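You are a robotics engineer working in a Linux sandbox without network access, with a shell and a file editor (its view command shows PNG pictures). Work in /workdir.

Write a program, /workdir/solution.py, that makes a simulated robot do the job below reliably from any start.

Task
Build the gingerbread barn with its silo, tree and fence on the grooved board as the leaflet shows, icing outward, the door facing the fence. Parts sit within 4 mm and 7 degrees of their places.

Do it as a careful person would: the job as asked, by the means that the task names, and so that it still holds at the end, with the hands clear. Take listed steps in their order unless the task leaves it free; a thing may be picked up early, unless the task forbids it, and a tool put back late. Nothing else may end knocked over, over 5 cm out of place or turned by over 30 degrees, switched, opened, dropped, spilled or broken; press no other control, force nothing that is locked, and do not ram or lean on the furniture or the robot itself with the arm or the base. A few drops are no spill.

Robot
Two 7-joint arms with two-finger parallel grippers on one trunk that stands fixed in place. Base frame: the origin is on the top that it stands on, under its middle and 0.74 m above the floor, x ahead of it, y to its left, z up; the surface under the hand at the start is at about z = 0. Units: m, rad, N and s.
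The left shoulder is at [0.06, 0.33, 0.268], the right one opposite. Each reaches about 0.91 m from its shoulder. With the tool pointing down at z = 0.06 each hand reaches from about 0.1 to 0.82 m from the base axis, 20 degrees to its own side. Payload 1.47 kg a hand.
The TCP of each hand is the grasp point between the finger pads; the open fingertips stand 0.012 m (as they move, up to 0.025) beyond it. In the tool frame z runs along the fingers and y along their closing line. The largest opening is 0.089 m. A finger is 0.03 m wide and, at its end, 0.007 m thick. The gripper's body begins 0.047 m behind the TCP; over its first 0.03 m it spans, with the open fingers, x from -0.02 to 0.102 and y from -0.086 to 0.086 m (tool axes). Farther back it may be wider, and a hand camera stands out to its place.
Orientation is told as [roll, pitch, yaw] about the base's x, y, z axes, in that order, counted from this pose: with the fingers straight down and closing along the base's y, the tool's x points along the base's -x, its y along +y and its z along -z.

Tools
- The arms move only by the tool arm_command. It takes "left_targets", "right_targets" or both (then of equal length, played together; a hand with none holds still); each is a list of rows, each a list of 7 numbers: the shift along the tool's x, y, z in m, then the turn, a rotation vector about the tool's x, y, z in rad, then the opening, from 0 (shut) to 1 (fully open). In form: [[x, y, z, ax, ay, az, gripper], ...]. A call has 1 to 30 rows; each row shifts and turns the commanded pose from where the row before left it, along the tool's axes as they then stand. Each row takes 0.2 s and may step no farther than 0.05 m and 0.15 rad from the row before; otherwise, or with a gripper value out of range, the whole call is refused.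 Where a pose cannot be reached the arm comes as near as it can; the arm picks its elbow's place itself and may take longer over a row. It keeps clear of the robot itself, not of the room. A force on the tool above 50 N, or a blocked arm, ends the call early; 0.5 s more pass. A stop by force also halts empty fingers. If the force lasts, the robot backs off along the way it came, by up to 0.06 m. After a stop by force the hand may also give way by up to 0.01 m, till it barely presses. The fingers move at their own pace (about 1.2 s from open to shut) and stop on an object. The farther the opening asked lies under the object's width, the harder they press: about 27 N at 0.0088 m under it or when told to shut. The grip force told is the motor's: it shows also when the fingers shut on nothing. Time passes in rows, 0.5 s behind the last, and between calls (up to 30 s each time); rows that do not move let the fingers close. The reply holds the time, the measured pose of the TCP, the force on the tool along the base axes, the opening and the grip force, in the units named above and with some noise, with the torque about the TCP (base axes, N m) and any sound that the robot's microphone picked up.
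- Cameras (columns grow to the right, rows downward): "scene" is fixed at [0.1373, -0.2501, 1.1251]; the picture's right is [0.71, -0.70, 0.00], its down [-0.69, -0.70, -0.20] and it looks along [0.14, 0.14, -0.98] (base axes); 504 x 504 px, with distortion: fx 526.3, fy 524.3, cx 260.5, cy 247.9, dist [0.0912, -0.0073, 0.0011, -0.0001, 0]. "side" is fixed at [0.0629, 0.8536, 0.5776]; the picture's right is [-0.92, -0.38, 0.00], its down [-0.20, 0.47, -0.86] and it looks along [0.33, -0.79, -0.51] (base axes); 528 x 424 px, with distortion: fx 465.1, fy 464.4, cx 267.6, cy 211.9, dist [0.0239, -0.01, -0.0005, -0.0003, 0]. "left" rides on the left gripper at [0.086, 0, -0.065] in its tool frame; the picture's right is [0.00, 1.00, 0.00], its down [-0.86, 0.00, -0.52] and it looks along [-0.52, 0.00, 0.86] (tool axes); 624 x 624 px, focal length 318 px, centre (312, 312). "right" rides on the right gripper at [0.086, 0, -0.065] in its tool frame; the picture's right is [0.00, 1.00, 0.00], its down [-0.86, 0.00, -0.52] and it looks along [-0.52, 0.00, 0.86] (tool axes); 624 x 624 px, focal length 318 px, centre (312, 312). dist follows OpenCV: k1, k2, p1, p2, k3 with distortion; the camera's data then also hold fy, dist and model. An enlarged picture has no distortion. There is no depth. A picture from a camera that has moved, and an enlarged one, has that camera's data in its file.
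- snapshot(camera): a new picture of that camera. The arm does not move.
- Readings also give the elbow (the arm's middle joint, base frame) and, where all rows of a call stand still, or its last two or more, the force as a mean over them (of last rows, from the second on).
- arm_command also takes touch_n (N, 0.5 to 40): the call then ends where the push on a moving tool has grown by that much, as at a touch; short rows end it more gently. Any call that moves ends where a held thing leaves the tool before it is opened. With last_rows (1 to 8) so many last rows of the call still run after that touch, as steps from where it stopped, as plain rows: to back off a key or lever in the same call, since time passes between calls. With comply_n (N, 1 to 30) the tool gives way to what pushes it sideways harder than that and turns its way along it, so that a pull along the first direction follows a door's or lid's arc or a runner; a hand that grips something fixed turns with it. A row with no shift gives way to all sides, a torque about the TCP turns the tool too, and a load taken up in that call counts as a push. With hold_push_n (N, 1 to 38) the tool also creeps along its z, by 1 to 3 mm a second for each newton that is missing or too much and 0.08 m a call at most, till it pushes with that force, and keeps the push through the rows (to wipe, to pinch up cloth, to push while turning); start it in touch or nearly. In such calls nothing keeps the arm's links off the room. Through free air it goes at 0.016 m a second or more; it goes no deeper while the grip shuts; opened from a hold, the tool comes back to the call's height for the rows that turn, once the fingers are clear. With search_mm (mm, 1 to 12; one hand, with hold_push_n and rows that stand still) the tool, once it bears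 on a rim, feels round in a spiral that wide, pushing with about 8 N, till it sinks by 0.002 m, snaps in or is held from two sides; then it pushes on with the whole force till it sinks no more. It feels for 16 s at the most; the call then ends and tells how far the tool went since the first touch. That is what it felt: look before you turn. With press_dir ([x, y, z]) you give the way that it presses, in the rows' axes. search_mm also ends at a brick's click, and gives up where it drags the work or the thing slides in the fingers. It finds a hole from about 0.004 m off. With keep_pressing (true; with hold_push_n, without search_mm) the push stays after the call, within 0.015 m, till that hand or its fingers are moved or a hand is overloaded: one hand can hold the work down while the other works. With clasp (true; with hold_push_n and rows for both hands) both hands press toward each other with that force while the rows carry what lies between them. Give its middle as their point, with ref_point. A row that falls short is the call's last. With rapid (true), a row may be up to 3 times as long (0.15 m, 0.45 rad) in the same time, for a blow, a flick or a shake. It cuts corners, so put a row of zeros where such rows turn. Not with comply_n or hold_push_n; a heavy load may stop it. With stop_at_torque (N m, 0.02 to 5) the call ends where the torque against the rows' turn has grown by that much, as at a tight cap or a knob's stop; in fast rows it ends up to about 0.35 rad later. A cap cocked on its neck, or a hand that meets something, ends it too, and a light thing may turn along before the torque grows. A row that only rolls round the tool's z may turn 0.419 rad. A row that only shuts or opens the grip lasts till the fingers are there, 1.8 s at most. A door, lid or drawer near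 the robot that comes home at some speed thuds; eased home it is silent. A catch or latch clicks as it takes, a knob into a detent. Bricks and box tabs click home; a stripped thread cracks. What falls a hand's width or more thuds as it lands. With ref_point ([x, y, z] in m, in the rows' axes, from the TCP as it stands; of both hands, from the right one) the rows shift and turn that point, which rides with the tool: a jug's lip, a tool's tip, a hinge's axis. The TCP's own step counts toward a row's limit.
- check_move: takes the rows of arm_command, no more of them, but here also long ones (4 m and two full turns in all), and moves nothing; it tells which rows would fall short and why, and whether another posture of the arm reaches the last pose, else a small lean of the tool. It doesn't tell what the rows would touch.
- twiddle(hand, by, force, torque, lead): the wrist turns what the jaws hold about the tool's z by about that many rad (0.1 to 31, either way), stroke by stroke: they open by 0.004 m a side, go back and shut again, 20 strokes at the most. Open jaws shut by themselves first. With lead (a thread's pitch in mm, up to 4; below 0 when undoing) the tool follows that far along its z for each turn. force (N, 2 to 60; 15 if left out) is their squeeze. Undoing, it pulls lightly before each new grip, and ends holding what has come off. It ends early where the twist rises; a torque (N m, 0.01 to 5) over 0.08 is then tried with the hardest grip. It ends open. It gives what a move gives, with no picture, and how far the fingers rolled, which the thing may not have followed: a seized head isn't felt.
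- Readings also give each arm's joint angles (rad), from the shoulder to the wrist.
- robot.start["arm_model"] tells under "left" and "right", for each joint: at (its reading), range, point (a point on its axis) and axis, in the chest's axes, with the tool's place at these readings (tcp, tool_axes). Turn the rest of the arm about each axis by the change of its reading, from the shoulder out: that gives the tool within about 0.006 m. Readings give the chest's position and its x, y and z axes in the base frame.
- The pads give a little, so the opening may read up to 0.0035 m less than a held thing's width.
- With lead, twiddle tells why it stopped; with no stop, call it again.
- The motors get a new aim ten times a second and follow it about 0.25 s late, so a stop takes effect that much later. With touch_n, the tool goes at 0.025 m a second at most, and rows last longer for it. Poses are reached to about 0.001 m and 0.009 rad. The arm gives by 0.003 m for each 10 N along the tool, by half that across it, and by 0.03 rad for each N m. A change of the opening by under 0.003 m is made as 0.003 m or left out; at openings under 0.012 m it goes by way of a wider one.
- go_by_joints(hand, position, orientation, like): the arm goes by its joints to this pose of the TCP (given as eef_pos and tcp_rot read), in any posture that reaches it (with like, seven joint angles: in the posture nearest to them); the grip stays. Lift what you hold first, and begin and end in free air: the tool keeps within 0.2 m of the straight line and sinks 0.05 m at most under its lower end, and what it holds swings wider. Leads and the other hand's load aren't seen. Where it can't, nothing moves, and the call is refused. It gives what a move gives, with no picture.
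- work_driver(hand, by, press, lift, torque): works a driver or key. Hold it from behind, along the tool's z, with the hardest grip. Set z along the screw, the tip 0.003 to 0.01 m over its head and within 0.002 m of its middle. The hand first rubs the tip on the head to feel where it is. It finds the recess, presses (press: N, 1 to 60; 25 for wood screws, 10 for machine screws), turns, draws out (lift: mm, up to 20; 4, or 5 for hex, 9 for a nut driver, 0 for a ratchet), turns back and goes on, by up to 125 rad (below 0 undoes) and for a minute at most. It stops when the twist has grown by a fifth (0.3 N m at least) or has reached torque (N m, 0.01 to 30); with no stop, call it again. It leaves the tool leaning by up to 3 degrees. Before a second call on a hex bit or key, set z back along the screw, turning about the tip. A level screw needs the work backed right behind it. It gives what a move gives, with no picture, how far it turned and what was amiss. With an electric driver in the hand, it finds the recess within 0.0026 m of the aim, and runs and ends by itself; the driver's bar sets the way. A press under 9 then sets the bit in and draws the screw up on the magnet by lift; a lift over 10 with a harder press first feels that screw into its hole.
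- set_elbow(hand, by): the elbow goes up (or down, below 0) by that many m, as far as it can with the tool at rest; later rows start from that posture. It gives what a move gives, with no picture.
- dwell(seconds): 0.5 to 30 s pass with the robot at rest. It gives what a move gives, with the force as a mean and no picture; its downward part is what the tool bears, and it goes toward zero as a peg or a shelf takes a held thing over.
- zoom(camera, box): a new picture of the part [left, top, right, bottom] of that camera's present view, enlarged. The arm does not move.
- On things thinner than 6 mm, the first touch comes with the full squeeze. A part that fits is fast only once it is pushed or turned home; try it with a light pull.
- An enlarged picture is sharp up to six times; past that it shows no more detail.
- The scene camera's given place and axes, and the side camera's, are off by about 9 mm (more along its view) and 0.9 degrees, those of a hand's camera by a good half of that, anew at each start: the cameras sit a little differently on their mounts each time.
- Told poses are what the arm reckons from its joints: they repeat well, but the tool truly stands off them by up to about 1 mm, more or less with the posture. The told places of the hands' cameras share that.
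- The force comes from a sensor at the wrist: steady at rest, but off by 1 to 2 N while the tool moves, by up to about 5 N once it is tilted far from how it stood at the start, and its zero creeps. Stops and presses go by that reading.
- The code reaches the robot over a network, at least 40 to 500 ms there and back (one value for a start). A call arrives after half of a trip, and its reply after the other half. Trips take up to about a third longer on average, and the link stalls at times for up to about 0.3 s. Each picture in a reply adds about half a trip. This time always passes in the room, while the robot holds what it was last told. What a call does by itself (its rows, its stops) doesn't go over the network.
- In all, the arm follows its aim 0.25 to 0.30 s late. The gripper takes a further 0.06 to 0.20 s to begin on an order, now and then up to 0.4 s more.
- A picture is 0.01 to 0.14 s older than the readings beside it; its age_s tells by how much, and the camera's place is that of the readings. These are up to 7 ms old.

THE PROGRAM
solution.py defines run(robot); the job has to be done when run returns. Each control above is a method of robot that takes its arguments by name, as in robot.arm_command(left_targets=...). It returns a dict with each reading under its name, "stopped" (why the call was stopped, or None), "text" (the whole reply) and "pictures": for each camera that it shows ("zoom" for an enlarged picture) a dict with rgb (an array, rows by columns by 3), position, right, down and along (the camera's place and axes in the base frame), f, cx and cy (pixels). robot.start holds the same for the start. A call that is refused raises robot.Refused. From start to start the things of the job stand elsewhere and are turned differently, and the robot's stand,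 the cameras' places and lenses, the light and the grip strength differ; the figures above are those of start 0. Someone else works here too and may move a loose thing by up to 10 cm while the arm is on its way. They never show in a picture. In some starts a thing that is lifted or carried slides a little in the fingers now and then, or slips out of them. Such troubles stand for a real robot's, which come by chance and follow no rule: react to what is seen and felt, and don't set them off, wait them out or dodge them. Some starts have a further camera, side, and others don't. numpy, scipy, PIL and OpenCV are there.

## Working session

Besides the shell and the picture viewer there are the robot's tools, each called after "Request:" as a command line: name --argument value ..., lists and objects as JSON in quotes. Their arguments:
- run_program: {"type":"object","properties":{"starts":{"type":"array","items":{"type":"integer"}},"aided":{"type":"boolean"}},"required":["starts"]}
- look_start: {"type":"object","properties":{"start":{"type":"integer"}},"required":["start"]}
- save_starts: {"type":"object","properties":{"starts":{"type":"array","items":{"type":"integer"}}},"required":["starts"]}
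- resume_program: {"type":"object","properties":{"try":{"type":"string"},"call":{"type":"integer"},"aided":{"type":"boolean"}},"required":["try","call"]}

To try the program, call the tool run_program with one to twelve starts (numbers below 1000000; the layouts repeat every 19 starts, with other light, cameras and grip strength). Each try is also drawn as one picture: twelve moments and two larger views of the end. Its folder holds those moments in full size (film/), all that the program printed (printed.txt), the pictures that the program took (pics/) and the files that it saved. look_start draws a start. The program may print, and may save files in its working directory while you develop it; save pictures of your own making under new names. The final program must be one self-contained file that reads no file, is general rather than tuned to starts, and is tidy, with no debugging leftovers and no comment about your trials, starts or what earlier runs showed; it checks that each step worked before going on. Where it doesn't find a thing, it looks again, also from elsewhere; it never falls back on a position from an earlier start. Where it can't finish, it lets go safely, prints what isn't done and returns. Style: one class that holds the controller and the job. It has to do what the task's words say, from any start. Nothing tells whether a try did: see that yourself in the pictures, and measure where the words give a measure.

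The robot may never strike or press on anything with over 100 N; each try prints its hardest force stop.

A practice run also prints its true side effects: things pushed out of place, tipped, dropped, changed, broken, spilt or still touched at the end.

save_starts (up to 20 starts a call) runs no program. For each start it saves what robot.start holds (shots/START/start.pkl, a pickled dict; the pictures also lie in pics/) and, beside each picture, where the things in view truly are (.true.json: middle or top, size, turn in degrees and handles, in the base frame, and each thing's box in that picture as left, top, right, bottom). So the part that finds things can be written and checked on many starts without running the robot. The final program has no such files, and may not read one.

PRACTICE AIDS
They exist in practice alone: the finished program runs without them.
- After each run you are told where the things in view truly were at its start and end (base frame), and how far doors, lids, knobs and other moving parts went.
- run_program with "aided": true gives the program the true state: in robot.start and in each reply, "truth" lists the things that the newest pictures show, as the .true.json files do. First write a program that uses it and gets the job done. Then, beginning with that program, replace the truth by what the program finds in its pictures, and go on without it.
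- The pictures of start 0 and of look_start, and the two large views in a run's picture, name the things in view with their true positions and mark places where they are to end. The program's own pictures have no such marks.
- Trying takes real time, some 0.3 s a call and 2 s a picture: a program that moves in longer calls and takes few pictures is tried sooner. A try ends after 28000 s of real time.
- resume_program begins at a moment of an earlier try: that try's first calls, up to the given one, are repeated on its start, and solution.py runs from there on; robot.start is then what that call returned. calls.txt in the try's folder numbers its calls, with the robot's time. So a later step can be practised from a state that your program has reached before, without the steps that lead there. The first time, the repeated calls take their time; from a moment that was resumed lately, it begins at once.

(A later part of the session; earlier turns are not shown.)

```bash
        self.note("gripped", part.name, self.opening(hand), self.readings[hand + "_grasp_force"],
                  self.readings[hand + "_contact_force"])
        if not -4.5 < self.opening(hand) - grasp.width < 2.5:
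            raise Trouble(f"the fingers missed the {part.name}")
        part.held, part.base, part.seat, part.pose = held, None, None, None
        self.load[hand] = part
        self.move(hand, [frame(0.02 * UP) @ self.tool(hand)], 0.01)

    def look_at_load(self, hand):
        """Measures how the part lies in the fingers."""
        part = self.load[hand]
        tool = self.tool(hand)
        view = self.look(hand, apply(tool, self.cargo(hand)), 0.008)
        pose, support = self.fit([view], part, view.tool @ part.held, [0.002, 0.0007, 0.002, 0.01, 0.04, 0.01], 0.005,
                                 view.tool @ spot(z=12))
        held = inv(view.tool) @ pose
        self.note("in hand", part.name, support, held[:3, 3] - part.held[:3, 3], turn_of(held @ inv(part.held)))
        if support > 0.5:
            part.held = held
        part.pose = view.tool @ part.held

    def look_at_board(self, hand):
        if not self.refine([self.look(hand, self.corners(self.board))], self.board, 0.004):
            raise Trouble("the board is not where it was")

    def place(self, hand, seat):
        """Lines the held part up over its seat and lowers it till it bears on the bottom."""
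        part = self.load[hand]

        def goal():
            return self.board.pose @ seat.pose @ inv(part.held)

        self.travel(hand, self.hover(goal(), seat))
        for attempt in range(4):
            self.look_at_load(hand)
            self.look_at_board(hand)
            out = self.board.pose[:3, :3] @ seat.out
            self.move(hand, [frame(out * (seat.depth + 0.004)) @ goal()])
            if seat.depth > 0.03:
                stopped = self.send(hand, self.rows(hand, [frame(out * 0.016) @ goal()], 0.003), touch_n=3)
            else:
                stopped = None
            stopped = stopped or self.send(hand, self.rows(hand, [frame(out * -0.004) @ goal()], 0.0015), touch_n=3)
            height = (self.tool(hand)[:3, 3] - goal()[:3, 3]) @ out
            self.note("lowered", part.name, stopped, height, self.readings[hand + "_contact_force"],
                      self.tool(hand)[:3, 3] - goal()[:3, 3])
            if height < 0.0035:
                part.pose, part.base, part.seat = self.board.pose @ seat.pose, self.board, seat
                return
            self.move(hand, [self.hover(goal(), seat)])
        raise Trouble(f"the {part.name} does not go in")

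    def release(self, hand, grasp, seat):
        out = self.board.pose[:3, :3] @ seat.out
        self.set_opening(hand, grasp.width + 8)
        self.load[hand] = None
        self.move(hand, [frame(out * 0.07) @ self.tool(hand)], 0.015)

    def inspect(self, hand, part):
        """Measures a part in its seat; gives how far it is off, in m and rad."""
        view = self.look(hand, np.vstack([self.corners(part), apply(part.pose, [(0, 0, -0.02)])]), 0.02)
        self.refine([view], self.board, 0.002)
        pose, support = self.fit([view], part, part.pose, [0.001, 0.001, 0.0005, 0.02, 0.02, 0.02], 0.004)
        error = inv(self.board.pose @ part.seat.pose) @ pose
        self.note("inspect", part.name, support, error[:3, 3], turn_of(error))
        if support > 0.5:
            part.pose = pose

    def install(self, part):
        option = self.plan(part)
        self.pick(option.hand, part, option.grasp)
        self.place(option.hand, option.seat)
        self.release(option.hand, option.grasp, option.seat)
        self.inspect(option.hand, part)

    def build(self):
        self.survey()
        for hand in HANDS:
            self.calibrate(hand)
        for name in ("window gable", "door gable", "wall", "roof", "stick", "silo", "dome", "fence", "tree"):
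            for part in [t for t in self.things if t.name == name]:
                self.install(part)
        for hand in HANDS:
            self.park(hand)


def run(robot):
    BarnBuilder(robot).build()
E
cat > dev/debug.py <<'E'


import pickle, time, traceback
np.set_printoptions(precision=2, suppress=True, linewidth=200)
KINDS = {"grooved cake board": "board", "door gable": "gable", "window gable": "gable", "gingerbread wall": "wall", "gingerbread roof": "roof",
         "peppermint stick": "stick", "gingerbread silo": "silo", "candy dome": "dome", "gingerbread tree": "tree", "gingerbread fence": "fence", "biscuit rest": "rack", "candy rest": "rest"}


class Spy:
    def __init__(self, robot):
        self.r = robot; self.start = robot.start; self.Refused = robot.Refused; self.n = 0; self.truth = {}; self.seen = []; self.last = None
    def __getattr__(self, name):
        def call(**kw):
            self.n += 1
            r = getattr(self.r, name)(**kw)
            if r.get("pictures"): self.last = list(r["pictures"].values())[0]; self.seen = r.get("truth") or []
            extra = [l for l in r["text"].split("\n") if not l.startswith(("left_", "right_", "chest", "t:")) and "allow a turn" not in l and "every row" not in l and "times; it has" not in l and l.strip()]
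            if extra and name not in ("snapshot", "zoom") and not (name == "check_move" and QUIET): print(f"   [{self.n} {name}]", " | ".join(extra)[:330])
            return r
        return call
QUIET = False


class Debug(BarnBuilder):
    def note(self, *words):
        def f(w):
            if isinstance(w, (float, np.floating)): return f"{w:.4g}"
            if isinstance(w, np.ndarray): return str(w * 1000)
            if isinstance(w, tuple): return str(np.array(w) * 1000)
            return str(w)
        print(f"[{self.robot.n} t={self.readings['t']}]", *map(f, words))
    def look(self, hand, *a, **k):
        v = super().look(hand, *a, **k)
        state = [(t.name, t.kind, t.pose, t.held, bool(t.seat)) for t in self.things]
        pickle.dump(dict(pic={k: x for k, x in self.robot.last.items() if k != "rgb"}, pose=v.pose, tool=v.tool, hand=hand, opening=self.opening(hand), things=state, truth=self.robot.seen,
                         load=self.load[hand] and self.things.index(self.load[hand]), n=self.robot.n), open(f"view{self.robot.n:04d}.pkl", "wb"))
        return v


class Aided(Debug):
    def survey(self):
        truth = {(t["name"], tuple(t["centre"])): t for t in self.robot.start["truth"]}
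        for h in HANDS: self.park(h)
        for cam in ("scene", "side"):
            for t in self.robot.snapshot(camera=cam)["truth"]: truth[(t["name"], tuple(t["centre"]))] = t
        for t in truth.values():
            kind = KINDS.get(t["name"])
            if not kind: continue
            x, y, z = np.array(t["centre"]) / MM
            z = 20 if kind == "stick" else t["foot_top_z"][0] / MM
            yaw = t["yaw"] + (90 if kind == "rest" else 0)
            self.add(t["name"] if kind == "gable" else kind, kind, spot(x, y, z, yaw * DEG))
        self.board = [t for t in self.things if t.kind == "board"][0]
        print(sorted(t.name for t in self.things))


def run(robot, cls=None):
    spy = Spy(robot)
    try:
        (cls or MODE)(spy).build()
    except Exception:
        traceback.print_exc(file=__import__("sys").stdout)
    print("cpu", time.process_time())
E
cat > dev/mk.sh <<'E'
#!/bin/bash
# mk.sh MODE [extra file]
cd /workdir; cat dev/main.py dev/debug.py $2 > solution.py; echo "MODE = $1" >> solution.py; python3 -m py_compile solution.py
E
chmod +x dev/mk.sh; dev/mk.sh Aided; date
```

```text
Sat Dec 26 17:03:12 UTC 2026
```

Request:
run_program --starts '[0]' --aided true

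```text
start 0: the program ran to its end; ended at 147 s after 92 calls; force stops 0; side effects: gb front is still touched; picture: runs/007_start0/film.png
truly, at the start (base frame, m): grooved cake board middle [0.315, 0.054, 0.01], turned -83.0 degrees; door gable middle [0.377, 0.279, 0.055], turned -94.0 degrees; window gable middle [0.317, -0.193, 0.055], turned -96.0 degrees; gingerbread wall middle [0.325, 0.282, 0.034], turned -94.0 degrees; gingerbread roof middle [0.103, 0.193, 0.012], turned -34.0 degrees; gingerbread wall middle [0.265, -0.187, 0.034], turned -96.0 degrees; gingerbread roof middle [0.378, -0.464, 0.012], turned -71.0 degrees; peppermint stick middle [0.353, 0.419, 0.02], turned 170.0 degrees; gingerbread silo middle [0.439, -0.202, 0.043], turned -44.0 degrees; candy dome middle [0.434, -0.113, 0.015], turned -171.0 degrees; gingerbread tree middle [0.214, -0.181, 0.044], turned -96.0 degrees; gingerbread fence middle [0.274, 0.286, 0.025], turned -94.0 degrees; gingerbread leaflet middle [0.614, 0.113, 0.133], turned -96.0 degrees; biscuit rest middle [0.265, -0.187, 0.009], turned -96.0 degrees; biscuit rest middle [0.325, 0.282, 0.009], turned -94.0 degrees; mixing bowl middle [0.585, -0.45, 0.058], turned -90.0 degrees
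truly, at the end (base frame, m): grooved cake board middle [0.315, 0.054, 0.01], turned -83.0 degrees; door gable middle [0.286, 0.087, 0.089], turned -83.0 degrees; window gable middle [0.381, 0.101, 0.057], turned 97.0 degrees; gingerbread wall middle [0.325, 0.282, 0.034], turned -94.0 degrees; gingerbread roof middle [0.103, 0.193, 0.012], turned -34.0 degrees; gingerbread wall middle [0.265, -0.187, 0.034], turned -96.0 degrees; gingerbread roof middle [0.378, -0.464, 0.012], turned -71.0 degrees; peppermint stick middle [0.353, 0.419, 0.02], turned 170.0 degrees; gingerbread silo middle [0.439, -0.202, 0.043], turned -44.0 degrees; candy dome middle [0.434, -0.113, 0.015], turned -171.0 degrees; gingerbread tree middle [0.214, -0.181, 0.044], turned -96.0 degrees; gingerbread fence middle [0.274, 0.286, 0.025], turned -94.0 degrees; biscuit rest middle [0.325, 0.282, 0.009], turned -94.0 degrees; biscuit rest middle [0.265, -0.187, 0.009], turned -96.0 degrees; gingerbread leaflet middle [0.614, 0.113, 0.133], turned -96.0 degrees; candy rest middle [0.353, 0.419, 0.01], turned -100.0 degrees
 lies on the row's line, as far along as the tool got
[76 t=130.9] lowered door gable stopped in row 7 (left hand): the force on the tool changed by as much as was asked; the commanded pose now lies on the row's line, as far along as the tool got 0.00959 [0.0, 0.5, 0.6] [ 0.37 -0.14  9.59]
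[78 t=132.1] in hand door gable 0.9643 [-1.77 -0.04  2.01] [ -1.69 -23.07  -2.11]
[79 t=132.1] refine board 0.8864 [0.65 0.18 0.21] [ 0.76 -1.1  -0.34]
   [81 arm_command] stopped in row 8 (left hand): the force on the tool changed by as much as was asked; the commanded pose now lies on the row's line, as far along as the tool got
[81 t=135.8] lowered door gable stopped in row 8 (left hand): the force on the tool changed by as much as was asked; the commanded pose now lies on the row's line, as far along as the tool got 0.007422 [0.1, 0.0, 0.7] [ 0.74 -0.26  7.42]
[83 t=137.0] in hand door gable 0.908 [0.35 0.58 0.82] [-7.92  7.11 -1.43]
[84 t=137.0] refine board 0.8546 [-0.6  -0.3  -0.08] [ 0.05 -0.44  0.45]
   [86 arm_command] stopped in row 9 (left hand): the force on the tool changed by as much as was asked; the commanded pose now lies on the row's line, as far along as the tool got
[86 t=140.9] lowered door gable stopped in row 9 (left hand): the force on the tool changed by as much as was asked; the commanded pose now lies on the row's line, as far along as the tool got 0.006695 [0.0, 1.0, 0.6] [0.4  0.02 6.7 ]
[88 t=142.1] in hand door gable 0.7326 [ 0.28 -0.54  0.07] [6.38 5.25 3.65]
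[89 t=142.1] refine board 0.8545 [ 0.09 -0.18  0.03] [-0.18  1.03 -0.43]
   [91 arm_command] stopped in row 9 (left hand): the force on the tool changed by as much as was asked; the commanded pose now lies on the row's line, as far along as the tool got
[91 t=146.1] lowered door gable stopped in row 9 (left hand): the force on the tool changed by as much as was asked; the commanded pose now lies on the row's line, as far along as the tool got 0.006182 [0.4, 1.1, -0.2] [0.42 0.26 6.18]
Traceback (most recent call last):
  File "solution.py", line 813, in run
    (cls or MODE)(spy).build()
    ~~~~~~~~~~~~~~~~~~~~~~~~^^
  File "solution.py", line 747, in build
    self.install(part)
    ~~~~~~~~~~~~^^^^^^
  File "solution.py", line 737, in install
    self.place(option.hand, option.seat)
    ~~~~~~~~~~^^^^^^^^^^^^^^^^^^^^^^^^^^
  File "solution.py", line 716, in place
    raise Trouble(f"the {part.name} does not go in")
<run_path>.Trouble: the door gable does not go in
cpu 3.636223519
```

```bash
cd /workdir; cat runs/007_start0/printed.txt | cut -c1-260 | head -80
```

```text
['board', 'dome', 'door gable', 'fence', 'rack', 'rack', 'roof', 'roof', 'silo', 'stick', 'tree', 'wall', 'wall', 'window gable']
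[22 t=35.0] calibrated left 6 0.9149 [ 0.08 -0.24  0.06  0.   -0.01  6.09  4.49  1.05 10.42 -9.82  2.72  8.68]
   [36 check_move] right hand would fall short: row 9 (row 9: the arm is stretched; short by 0.015 m and 0.07 rad; no clear posture reaches the last pose from here; it does with the tool turned by [0.227, -0.105, -0.087] rad about the base axes)
[42 t=65.3] calibrated right 6 0.9276 [  0.15   0.26  -0.18  -0.01  -0.01  -0.35  -0.81  -6.05   1.3  -11.09  -7.17 -11.25]
[43 t=65.3] plan window gable right 0 0.4401 [24.84 49.72]
[45 t=70.3] refine window gable 0.9267 [0.17 0.04 0.03] [-0.02 -0.84 -7.73]
[49 t=77.0] gripped window gable 5.7 25.7 [0.3, -0.4, 0.1]
[53 t=87.8] in hand window gable 0.4805 [-6.05 -0.11 -2.35] [ -4.25 -95.41   1.09]
[54 t=87.8] refine board 0.8512 [-0.18  0.06 -0.25] [-1.38 -0.2  -0.61]
   [56 arm_command] stopped in row 13 (right hand): the force on the tool changed by as much as was asked; the commanded pose now lies on the row's line, as far along as the tool got
[56 t=92.4] lowered window gable stopped in row 13 (right hand): the force on the tool changed by as much as was asked; the commanded pose now lies on the row's line, as far along as the tool got 0.0006231 [0.2, -0.3, 0.8] [-0.29  0.44  0.62]
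[60 t=96.6] refine board 0.8152 [ 0.09 -0.17 -0.06] [ 0.84  0.46 -0.35]
[60 t=96.6] inspect window gable 0.75 [ 0.08 -0.48 -0.21] [-4.7   7.16  6.7 ]
[63 t=104.4] plan door gable left 0 0.1281 [24.58 31.3 ]
[66 t=115.4] refine door gable 0.8663 [ 0.07 -0.26  0.03] [ 0.19 -1.22  2.42]
[70 t=122.1] gripped door gable 6.1 26.1 [0.2, 0.0, 0.3]
[73 t=127.5] in hand door gable 0.6744 [-1.71 -0.08  1.04] [  6.68 -19.05   3.59]
[74 t=127.5] refine board 0.8737 [-0.99  0.19  0.08] [ 2.38 -2.29  1.21]
   [76 arm_command] stopped in row 7 (left hand): the force on the tool changed by as much as was asked; the commanded pose now lies on the row's line, as far along as the tool got
[76 t=130.9] lowered door gable stopped in row 7 (left hand): the force on the tool changed by as much as was asked; the commanded pose now lies on the row's line, as far along as the tool got 0.00959 [0.0, 0.5, 0.6] [ 0.37 -0.14  9.59]
[78 t=132.1] in hand door gable 0.9643 [-1.77 -0.04  2.01] [ -1.69 -23.07  -2.11]
[79 t=132.1] refine board 0.8864 [0.65 0.18 0.21] [ 0.76 -1.1  -0.34]
   [81 arm_command] stopped in row 8 (left hand): the force on the tool changed by as much as was asked; the commanded pose now lies on the row's line, as far along as the tool got
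[81 t=135.8] lowered door gable stopped in row 8 (left hand): the force on the tool changed by as much as was asked; the commanded pose now lies on the row's line, as far along as the tool got 0.007422 [0.1, 0.0, 0.7] [ 0.74 -0.26  7.42]
[83 t=137.0] in hand door gable 0.908 [0.35 0.58 0.82] [-7.92  7.11 -1.43]
[84 t=137.0] refine board 0.8546 [-0.6  -0.3  -0.08] [ 0.05 -0.44  0.45]
   [86 arm_command] stopped in row 9 (left hand): the force on the tool changed by as much as was asked; the commanded pose now lies on the row's line, as far along as the tool got
[86 t=140.9] lowered door gable stopped in row 9 (left hand): the force on the tool changed by as much as was asked; the commanded pose now lies on the row's line, as far along as the tool got 0.006695 [0.0, 1.0, 0.6] [0.4  0.02 6.7 ]
[88 t=142.1] in hand door gable 0.7326 [ 0.28 -0.54  0.07] [6.38 5.25 3.65]
[89 t=142.1] refine board 0.8545 [ 0.09 -0.18  0.03] [-0.18  1.03 -0.43]
   [91 arm_command] stopped in row 9 (left hand): the force on the tool changed by as much as was asked; the commanded pose now lies on the row's line, as far along as the tool got
[91 t=146.1] lowered door gable stopped in row 9 (left hand): the force on the tool changed by as much as was asked; the commanded pose now lies on the row's line, as far along as the tool got 0.006182 [0.4, 1.1, -0.2] [0.42 0.26 6.18]
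Traceback (most recent call last):
  File "solution.py", line 813, in run
    (cls or MODE)(spy).build()
    ~~~~~~~~~~~~~~~~~~~~~~~~^^
  File "solution.py", line 747, in build
    self.install(part)
    ~~~~~~~~~~~~^^^^^^
  File "solution.py", line 737, in install
    self.place(option.hand, option.seat)
    ~~~~~~~~~~^^^^^^^^^^^^^^^^^^^^^^^^^^
  File "solution.py", line 716, in place
    raise Trouble(f"the {part.name} does not go in")
<run_path>.Trouble: the door gable does not go in
cpu 3.636223519
```

```bash
cd /workdir; ls; wc -l dev/*.py
```

```text
__pycache__
dev
pics
runs
shots
solution.py
start0
   82 dev/base.py
   20 dev/chroma.py
   63 dev/debug.py
   44 dev/fitboard.py
   57 dev/fitparts.py
   19 dev/kin.py
   15 dev/layouts.py
  753 dev/main.py
   13 dev/mont.py
   16 dev/r2.py
    6 dev/r3.py
   21 dev/rect.py
  113 dev/vis.py
 1222 total
```

```bash
cd /workdir; sed -n 1,420p dev/main.py
```

```text
"""Builds the gingerbread barn with its silo, tree and fence on the grooved board."""
from types import SimpleNamespace

import cv2
import numpy as np
from numpy.linalg import inv, norm
from scipy.spatial.transform import Rotation

MM = 0.001
DEG = np.pi / 180
UP = np.array([0.0, 0.0, 1.0])
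HANDS = ("left", "right")
TOOL_DOWN = np.diag([-1.0, 1.0, -1.0, 1.0])
FULL_OPENING = 0.0889
CLEAR_HEIGHT = 0.145

# The kit, in mm. Places are in the board's frame: x to the right, y to the back.
FLOOR = 8
BARN = (-38, 24)
GABLE_OFFSET, WALL_OFFSET = 47.25, 41.75
SILO_PLACE, TREE_PLACE, FENCE_PLACE = (74.1, 46), (76.3, -40.2), (-38, -72.3)
PEAK, PITCH = 98, 40 * DEG
RACK_FLOOR, RACK_SLOTS = 6, (-52, 0, 52)


def unit(vectors):
    return vectors / np.maximum(norm(vectors, axis=-1, keepdims=True), 1e-12)


def ramp(value, zero, one):
    return np.clip((value - zero) / (one - zero), 0, 1)


def wrap(angle):
    return (angle + np.pi) % (2 * np.pi) - np.pi


def frame(place=(0, 0, 0), turn=(0, 0, 0)):
    """A 4 x 4 pose from a place and a rotation vector."""
    pose = np.eye(4)
    pose[:3, :3] = Rotation.from_rotvec(turn).as_matrix()
    pose[:3, 3] = place
    return pose


def spot(x=0, y=0, z=0, yaw=0, pitch=0):
    """A pose from a place in mm, a turn about z and then one about the new y."""
    return frame(np.array([x, y, z]) * MM, yaw * UP) @ frame(turn=(0, pitch, 0))


def turn_of(pose):
    return Rotation.from_matrix(pose[:3, :3]).as_rotvec()


def apply(pose, points):
    return np.asarray(points) @ pose[:3, :3].T + pose[:3, 3]


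def heading(pose):
    return np.arctan2(-pose[0, 1], pose[1, 1])


def circle(radius, z, middle=(0, 0), corners=24):
    angles = np.arange(corners) * 2 * np.pi / corners
    return np.c_[middle[0] + radius * np.cos(angles), middle[1] + radius * np.sin(angles), np.full(corners, z)]


def block(x0, x1, y0, y1, z0, z1):
    return [[(x0, y0, z), (x1, y0, z), (x1, y1, z), (x0, y1, z)] for z in (z0, z1)]


def biscuit(outline):
    return [[(x, y, z) for x, z in outline] for y in (-3.5, 3.5)]


def turned(profile):
    return [(circle(*low), circle(*high)) for low, high in zip(profile, profile[1:])]


def kerb(middle, inner, outer):
    (x, y), (a, b), (c, d) = middle, inner, outer
    return [block(x + x0, x + x1, y + y0, y + y1, FLOOR, 20)
            for x0, x1, y0, y1 in ((-c, c, b, d), (-c, c, -d, -b), (-c, -a, -b, b), (a, c, -b, b))]


def make_shape(solids, paints, bevel=0.0, spacing=2.0):
    """A union of convex solids, each given by its two end faces in mm, with points along its edges."""
    paints = [paints] * len(solids) if isinstance(paints, str) else paints
    planes, samples, corners = [], [], []
    for ends, paint in zip(solids, paints):
        low, high = np.array(ends, float) * MM
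        count = len(low)
        cap = np.cross(low[1] - low[0], low[2] - low[1])
        normals = unit(np.vstack([np.cross(np.roll(low, -1, 0) - low, high - low), cap, cap]))
        anchors = np.vstack([low, low[0], high[0]])
        normals *= np.sign(((anchors - (low + high).mean(0) / 2) * normals).sum(1))[:, None]
        planes.append(np.c_[normals, -(normals * anchors).sum(1)])
        corners += [low, high]
        for i in range(count):
            j = (i + 1) % count
            for a, b, face, side in ((low[i], low[j], count, i), (high[i], high[j], count + 1, i),
                                     (low[j], high[j], i, j)):
                steps = max(1, int(norm(b - a) / (spacing * MM)))
                samples += [(a + (k + 0.5) / steps * (b - a), unit(b - a), normals[face], normals[side], paint)
                            for k in range(steps)]
    shape = SimpleNamespace(planes=np.vstack(planes), starts=np.cumsum([0] + [len(p) for p in planes[:-1]]),
                            corners=np.vstack(corners), bevel=bevel * MM, paint=paints[0])
    points, along, first, second, paint = (np.array(column) for column in zip(*samples))
    exposed = np.minimum(gap(shape, points + 5e-4 * first - 2e-4 * second),
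                         gap(shape, points + 5e-4 * second - 2e-4 * first)) > -1e-5
    keep = exposed | ((first * second).sum(1) > 0.7)
    shape.points, shape.along, shape.paints = points[keep], along[keep], paint[keep]
    shape.first, shape.second = first[keep], second[keep]
    shape.middle = (shape.corners.min(0) + shape.corners.max(0)) / 2
    shape.radius = norm(shape.corners - shape.middle, axis=1).max()
    return shape


def gap(shape, points):
    """How far each point lies outside the shape; below zero inside."""
    depths = points @ shape.planes[:, :3].T + shape.planes[:, 3]
    return np.maximum.reduceat(depths, shape.starts, axis=1).min(1)


def blocked(shape, points, eye, slack=3e-4):
    """Whether the shape cuts the line from each point to the eye."""
    near = points @ shape.planes[:, :3].T + shape.planes[:, 3] + slack
    fall = near - (shape.planes[:, :3] @ eye + shape.planes[:, 3] + slack)
    fall[np.abs(fall) < 1e-12] = 1e-12
    cut = near / fall
    enter = np.maximum.reduceat(np.where(fall > 0, cut, 0), shape.starts, axis=1)
    leave = np.minimum.reduceat(np.where(fall < 0, cut, 1), shape.starts, axis=1)
    return (np.maximum(enter, 0) < np.minimum(leave, 1)).any(1)


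def fingertip(opening):
    """How far the fingertips stand beyond the TCP at an opening, both in mm."""
    return 24.7 - (opening / 2 - 9) ** 2 / 99


def hand_shape(opening):
    """The gripper with its camera and wrist in the tool frame, at an opening in mm."""
    half, tip = opening / 2, fingertip(opening)
    knuckle = [(half, tip - 39), (half + 13, tip - 39), (54 + 0.38 * opening, -38 - 0.35 * opening), (40, -95)]
    solids = [[block(-23, 23, -51, 51, -47, 0)[0], block(-38, 38, -51, 51, -160, 0)[0]],
              block(-57, -30, -15, 15, -125, -80), [circle(55, z, corners=8) for z in (-160, -280)]]
    for s in (-1, 1):
        solids += [block(-15.5, 15.5, s * half, s * (half + 7), tip - 40, tip),
                   block(-9, 9, s * (half + 7), s * (half + 13), tip - 40, tip - 8),
                   [[(x, s * y, z) for y, z in knuckle] for x in (-14, 14)]]
    return solids


def kit_shapes():
    """Every kind of thing in the kit. Plates stand on z = 0 with their iced face toward -y."""
    down, out = np.array([np.cos(PITCH), -np.sin(PITCH)]), np.array([np.sin(PITCH), np.cos(PITCH)])
    eave, shoulder = np.array([0, PEAK]) + 71 * down, (45, PEAK - 45 * np.tan(PITCH))
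    gable = [biscuit([(-45, 0), (45, 0), shoulder, (0, PEAK), (-45, shoulder[1])])]
    for piece in ([(45, 38.3), (56.2, 42.3), eave, shoulder],
                  [(56.2, 42.3), eave + 7 * out + 5.5 * down, eave + 7 * out, eave]):
        gable += [biscuit([(s * x, z) for x, z in piece]) for s in (-1, 1)]
    tree = [block(-10, 10, -3.5, 3.5, 0, 17.5), biscuit([(-14.2, 55.6), (14.2, 55.6), (0, 77)])]
    tree += [biscuit([(-a, low), (a, low), (b, high), (-b, high)])
             for a, low, b, high in ((27.4, 17.5, 11.5, 37.5), (21.4, 37.5, 6.8, 55.6))]
    board = [block(-115, 115, -92, 92, 0, FLOOR - 0.6),
             block(BARN[0] - 37.5, BARN[0] + 37.5, BARN[1] - 43, BARN[1] + 43, FLOOR, 20)]
    board += kerb(BARN, (46, 51.5), (49.4, 55)) + kerb(TREE_PLACE, (10.75, 4.25), (14.3, 7.7))
    board += kerb(FENCE_PLACE, (35, 4.25), (38.3, 7.7))
    rims = [(circle(19.5, z, SILO_PLACE), circle(24.3, z, SILO_PLACE)) for z in (FLOOR, 20)]
    board += [[(inner[i - 1], outer[i - 1], outer[i], inner[i]) for inner, outer in rims] for i in range(24)]
    rack = [block(-49.7, 49.7, -68, 68, 0, RACK_FLOOR)]
    rack += [block(-50, 50, y + s * 4.5, y + s * 10.8, RACK_FLOOR, 18) for y in RACK_SLOTS for s in (-1, 1)]
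    rest = [block(-18, 18, -40, 40, 0, 5)]
    rest += [block(s * 6.2, s * 18, t * 30, t * 40, 5, 19.2) for s in (-1, 1) for t in (-1, 1)]
    dome = turned([(19.8, 6.8), (20.1, 14), (18.6, 20), (15.5, 25), (10.8, 28.5), (3, 30.2)])
    return {
        "board": make_shape(board, "white"),
        "rack": make_shape(rack, "blue", 0.8),
        "rest": make_shape(rest, "blue", 0.8),
        "gable": make_shape(gable, "biscuit", 0.8),
        "wall": make_shape([block(-42.75, 42.75, -3.5, 3.5, 0, 56.1)], "biscuit", 0.8),
        "fence": make_shape([block(-34, 34, -3.5, 3.5, 0, 38.1)], "biscuit", 0.8),
        "tree": make_shape(tree, "biscuit", 0.8),
        "roof": make_shape([block(-34.6, 34.6, -59.1, 59.1, 0, 6.7)] + turned([(10, 6.7), (9.6, 19), (6.8, 23.5)]),
                           ["biscuit", "red", "red"], 0.5),
        "stick": make_shape([[circle(6.05, y)[:, [0, 2, 1]] for y in (-55.4, 55.4)]], "white"),
        "silo": make_shape(turned([(19.1, 0), (19.1, 86.3)]), "biscuit"),
        "dome": make_shape(dome + turned([(9, 0), (9, 6.8)]), "red"),
    }


class Trouble(Exception):
    """A step that did not go as meant."""


class BarnBuilder:
    """Drives both arms, keeps a model of the kit up to date from the cameras, and does the job."""

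    def __init__(self, robot):
        self.robot = robot
        self.readings = dict(robot.start)
        chest = np.array(robot.start["chest position"])
        self.shoulder = {h: (chest + robot.start["arm_model"][h]["point"][0])[:2] for h in HANDS}
        self.grip = {h: 1.0 for h in HANDS}
        self.load = {h: None for h in HANDS}
        self.nominal_mount = frame((0.086, 0, -0.065), (0, -31.15 * DEG, 0)) @ frame(turn=90 * DEG * UP)
        self.mount = {h: self.nominal_mount for h in HANDS}
        self.table = {h: 0.0 for h in HANDS}
        self.shapes = kit_shapes()
        self.hand_shapes = {}
        self.things = []
        self.board = None
        self.overviews = []

    # ------------------------------------------------------------------ motion

    def tool(self, hand):
        pose = frame(self.readings[hand + "_eef_pos"])
        pose[:3, :3] = Rotation.from_euler("xyz", self.readings[hand + "_tcp_rot"]).as_matrix()
        return pose @ TOOL_DOWN

    def opening(self, hand):
        return self.readings[hand + "_opening"] / MM

    def hand_model(self, opening):
        """The hand's shape for sight lines, and points on it and on its camera for clearances."""
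        key = int(round(opening))
        if key not in self.hand_shapes:
            shape = make_shape(hand_shape(key), "black", spacing=6)
            camera = make_shape([block(75, 108, -14, 14, -102, -66)], "black", spacing=6)
            shape.skin = np.vstack([shape.points, shape.corners, camera.points, camera.corners])
            self.hand_shapes[key] = shape
        return self.hand_shapes[key]

    def rows(self, hand, poses, step=0.04, swing=0.14):
        """Rows that take the tool from where it stands through the poses."""
        rows, last = [], self.tool(hand)
        for pose in poses:
            shift, turn = pose[:3, 3] - last[:3, 3], turn_of(inv(last) @ pose)
            count = max(1, int(np.ceil(max(norm(shift) / step, norm(turn) / swing))))
            for k in range(count):
                axes = (last @ frame(turn=turn * k / count))[:3, :3]
                rows.append([*map(float, axes.T @ shift / count), *map(float, turn / count), self.grip[hand]])
            last = pose
        return rows

    def send(self, hand, rows, **options):
        """Plays rows; tells why they were stopped, or None."""
        for first in range(0, len(rows), 30):
            reply = self.robot.arm_command(**{hand + "_targets": rows[first:first + 30]}, **options)
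            self.readings.update(reply)
            if reply["stopped"]:
                return reply["stopped"]
        return None

    def still(self, hand, count):
        return [[0.0] * 6 + [self.grip[hand]]] * count

    def move(self, hand, poses, step=0.04, **options):
        """Moves through the poses and comes to rest; raises Trouble unless the last one is reached."""
        stopped = self.send(hand, self.rows(hand, poses, step) + self.still(hand, 2), **options)
        miss = inv(poses[-1]) @ self.tool(hand)
        if stopped or norm(miss[:3, 3]) > 0.004 or norm(turn_of(miss)) > 0.04:
            raise Trouble(f"the {hand} hand did not arrive ({stopped or 'out of reach'})")

    def set_opening(self, hand, opening):
        self.grip[hand] = float(np.clip(opening * MM / FULL_OPENING, 0, 1))
        self.send(hand, self.still(hand, 1))
        self.send(hand, self.still(hand, 2))

    def azimuth(self, hand, pose):
        x, y = pose[:2, 3] - self.shoulder[hand]
        return np.arctan2(y, x)

    def wrist(self, hand):
        """The tool's heading against the arm's, counted from the wrist's one end stop to the other."""
        rough = np.pi + self.readings[hand + "_joint angles"][6] * (1 if hand == "left" else -1)
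        tool = self.tool(hand)
        return rough + wrap(heading(tool) - self.azimuth(hand, tool) - rough)

    def route(self, hand, start, goal, wrist, cargo=None):
        """Poses up, across and down, round the arm's own base and the way that the wrist can turn."""
        skin = self.hand_model(20).skin if cargo is None else np.vstack([self.hand_model(20).skin, cargo])
        hang = max(-(skin @ pose[2, :3]).min() for pose in (start, goal))
        ends = [frame(max(0, CLEAR_HEIGHT + hang - pose[2, 3]) * UP) @ pose for pose in (start, goal)]
        wanted = (heading(goal) - self.azimuth(hand, goal)) % (2 * np.pi)
        choices = [w for w in wanted + 2 * np.pi * np.array([-1, 0, 1]) if -0.2 < w < 2 * np.pi + 0.2]
        final = min(choices, key=lambda w: abs(w - wrist))
        yaws = (wrist + self.azimuth(hand, start), final + self.azimuth(hand, goal))
        tilts = [frame(turn=-yaw * UP) @ frame(turn=turn_of(pose)) for yaw, pose in zip(yaws, ends)]
        radii = [norm(pose[:2, 3] - self.shoulder[hand]) for pose in ends]
        poses = [ends[0]]
        for t in np.linspace(0, 1, 9)[1:]:
            place = (1 - t) * ends[0][:3, 3] + t * ends[1][:3, 3]
            outward = place[:2] - self.shoulder[hand]
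            least = min(0.28, radii[0] + 0.8 * t, radii[1] + 0.8 * (1 - t))
            place[:2] = self.shoulder[hand] + unit(outward) * max(norm(outward), least)
            share = np.clip(t * 1.6 - 0.3, 0, 1) if min(radii) < 0.25 else t
            lean = tilts[0] @ frame(turn=share * turn_of(inv(tilts[0]) @ tilts[1]))
            poses.append(frame(place, (yaws[0] + share * (yaws[1] - yaws[0])) * UP) @ lean)
        return poses + [goal], final

    def can_reach(self, hand, poses):
        try:
            reply = self.robot.check_move(**{hand + "_targets": self.rows(hand, poses, 4, 4)})
        except self.robot.Refused:
            return False
        return "fall short" not in reply["text"]

    def cargo(self, hand):
        load = self.load[hand]
        return None if load is None else apply(load.held, load.shape.corners)

    def way_to(self, hand, goal):
        return self.route(hand, self.tool(hand), goal, self.wrist(hand), self.cargo(hand))[0]

    def travel(self, hand, goal):
        self.move(hand, self.way_to(hand, goal))

    def park(self, hand):
        """Swings the arm out to its own side, high above everything."""
        side = 1 if hand == "left" else -1
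        place = np.append(self.shoulder[hand] + (0.03, 0.28 * side), 0.38)
        if norm(self.tool(hand)[:3, 3] - place) > 0.02:
            wrist = np.clip(self.wrist(hand), 0.8, 2 * np.pi - 0.8)
            self.travel(hand, frame(place, (wrist + side * 84 * DEG) * UP) @ TOOL_DOWN)

    def make_room(self, hand):
        self.park(HANDS[1 - HANDS.index(hand)])

    # ------------------------------------------------------------------ seeing

    def make_view(self, picture, pose):
        """A picture with its camera and with maps of how much each pixel looks like each material."""
        rgb = cv2.GaussianBlur(picture["rgb"].astype(np.float32), (0, 0), 0.8)
        logs = np.log(rgb + 8)
        warm, yellow = logs[..., 0] - logs[..., 1], logs[..., 1] - logs[..., 2]
        maps = {"biscuit": ramp(warm - 0.1 * yellow, 0.2, 0.33) * ramp(warm - 0.5 * yellow, 0.6, 0.4),
                "red": ramp(warm - 0.5 * yellow, 0.4, 0.7),
                "blue": ramp(warm + yellow, -0.1, -0.3),
                "white": rgb.min(2) / 255}
        return SimpleNamespace(pose=pose, f=picture["f"], centre=np.array([picture["cx"], picture["cy"]]) - 0.5,
                               rgb=rgb, maps=maps, size=np.array(rgb.shape[1::-1]), hand=None)

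    def project(self, view, points):
        local = (points - view.pose[:3, 3]) @ view.pose[:3, :3]
        return local[..., :2] / np.maximum(local[..., 2:], 1e-3) * view.f + view.centre

    def look(self, hand, points=None, margin=0.012):
        """A picture from a hand's camera, enlarged on the points if there are any."""
        tool = self.tool(hand)
        whole = self.robot.start["pictures"][hand]
        width = whole["rgb"].shape[0]
        side = width
        if points is not None:
            lens = SimpleNamespace(pose=tool @ self.mount[hand], f=whole["f"],
                                   centre=np.array([whole["cx"], whole["cy"]]))
            cloud = np.vstack([points + sign * margin * axis for axis in np.eye(3) for sign in (-1, 1)])
            pixels = np.clip(self.project(lens, cloud), 0, width)
            side = int(np.clip(np.ptp(pixels, axis=0).max(), width / 6, width))
        if side > 0.9 * width:
            picture = self.robot.snapshot(camera=hand)["pictures"][hand]
        else:
            left, top = np.clip((pixels.min(0) + pixels.max(0) - side) / 2, 0, width - side).astype(int).tolist()
            picture = self.robot.zoom(camera=hand, box=[left, top, left + side, top + side])["pictures"]["zoom"]
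        axes = np.c_[picture["right"], picture["down"], picture["along"]] @ self.nominal_mount[:3, :3].T
        tool[:3, :3] = Rotation.from_matrix(axes).as_matrix()
        view = self.make_view(picture, tool @ self.mount[hand])
        view.hand, view.tool, view.fingers = hand, tool, self.hand_model(self.opening(hand))
        return view

    def outline(self, view, thing, pose):
        """The thing's edge points that should show: their paints, places, outward and running directions."""
        shape, eye = thing.shape, apply(inv(pose), view.pose[:3, 3])
        rays = unit(eye - shape.points)
        facing, other = (rays * shape.first).sum(1), (rays * shape.second).sum(1)
        creased = thing.kind == "board"
        chosen = np.flatnonzero((shape.first[:, 2] > 0.9) & (facing > 0) if creased else facing * other < 0)
        points, rays, first, second = shape.points[chosen], rays[chosen], shape.first[chosen], shape.second[chosen]
        across = unit(np.cross(shape.along[chosen], rays))
        across *= np.sign((across * (second + first * (facing[chosen] * other[chosen] < 0)[:, None])).sum(1))[:, None]
        if creased:
            shown = ~blocked(shape, points + 2e-4 * first, eye, 1e-5)
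        else:
            shown = ~blocked(shape, points + 8e-4 * across - 0.2 * rays, eye)
            rounding = ((first + second) * across).sum(1) / (1 + (first * second).sum(1)) - 1
            points = points - shape.bevel * rounding[:, None] * across
        points, across, rays = apply(pose, points), across @ pose[:3, :3].T, rays @ pose[:3, :3].T
        pixels = self.project(view, points)
        shown &= ((pixels > 3) & (pixels < view.size - 4)).all(1)
        screens = [(t.shape, t.pose) for t in self.things if t is not thing and t.pose is not None]
        for screen, place in screens + ([(view.fingers, view.tool)] if view.hand else []):
            sight = apply(place, screen.middle) - points
            near = shown & (norm(np.cross(sight, rays), axis=1) < screen.radius + 0.003)
            if near.any():
                behind = 0.3 * (screen.paint == shape.paint)
                for side in (-1e-3, 1e-3):
                    probe = points[near] + side * across[near] - behind * rays[near]
                    shown[near] &= ~blocked(screen, apply(inv(place), probe), apply(inv(place), view.pose[:3, 3]))
        chosen = chosen[shown]
        return shape.paints[chosen], points[shown], across[shown], shape.along[chosen] @ pose[:3, :3].T

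    def measure(self, view, thing, pose, reach):
        """For each outline point: place, outward direction, offset of the edge seen there, and trust in it."""
        paints, points, across, along = self.outline(view, thing, pose)
        if len(points) == 0:
            return points, across, np.zeros(0), np.zeros(0)
        pixels = self.project(view, points)
        tangent = unit(self.project(view, points + 1e-4 * along) - pixels)
        normal = tangent[:, ::-1] * (-1, 1)
        scale = ((self.project(view, points + 1e-4 * across) - pixels) * normal).sum(1) / 1e-4
        normal, scale = normal * np.sign(scale)[:, None], np.maximum(np.abs(scale), 1)
        half = int(np.clip(reach * np.median(scale), 3, 90)) + 4
        steps = np.arange(-half, half + 1)
        line = pixels[:, None] + steps[None, :, None] * normal[:, None]
        grids = [(line + k * tangent[:, None]).astype(np.float32) for k in (-1.5, 0, 1.5)]

        def profile(image):
            return sum(cv2.remap(image, g, None, cv2.INTER_LINEAR, borderMode=cv2.BORDER_REPLICATE) for g in grids) / 3
```

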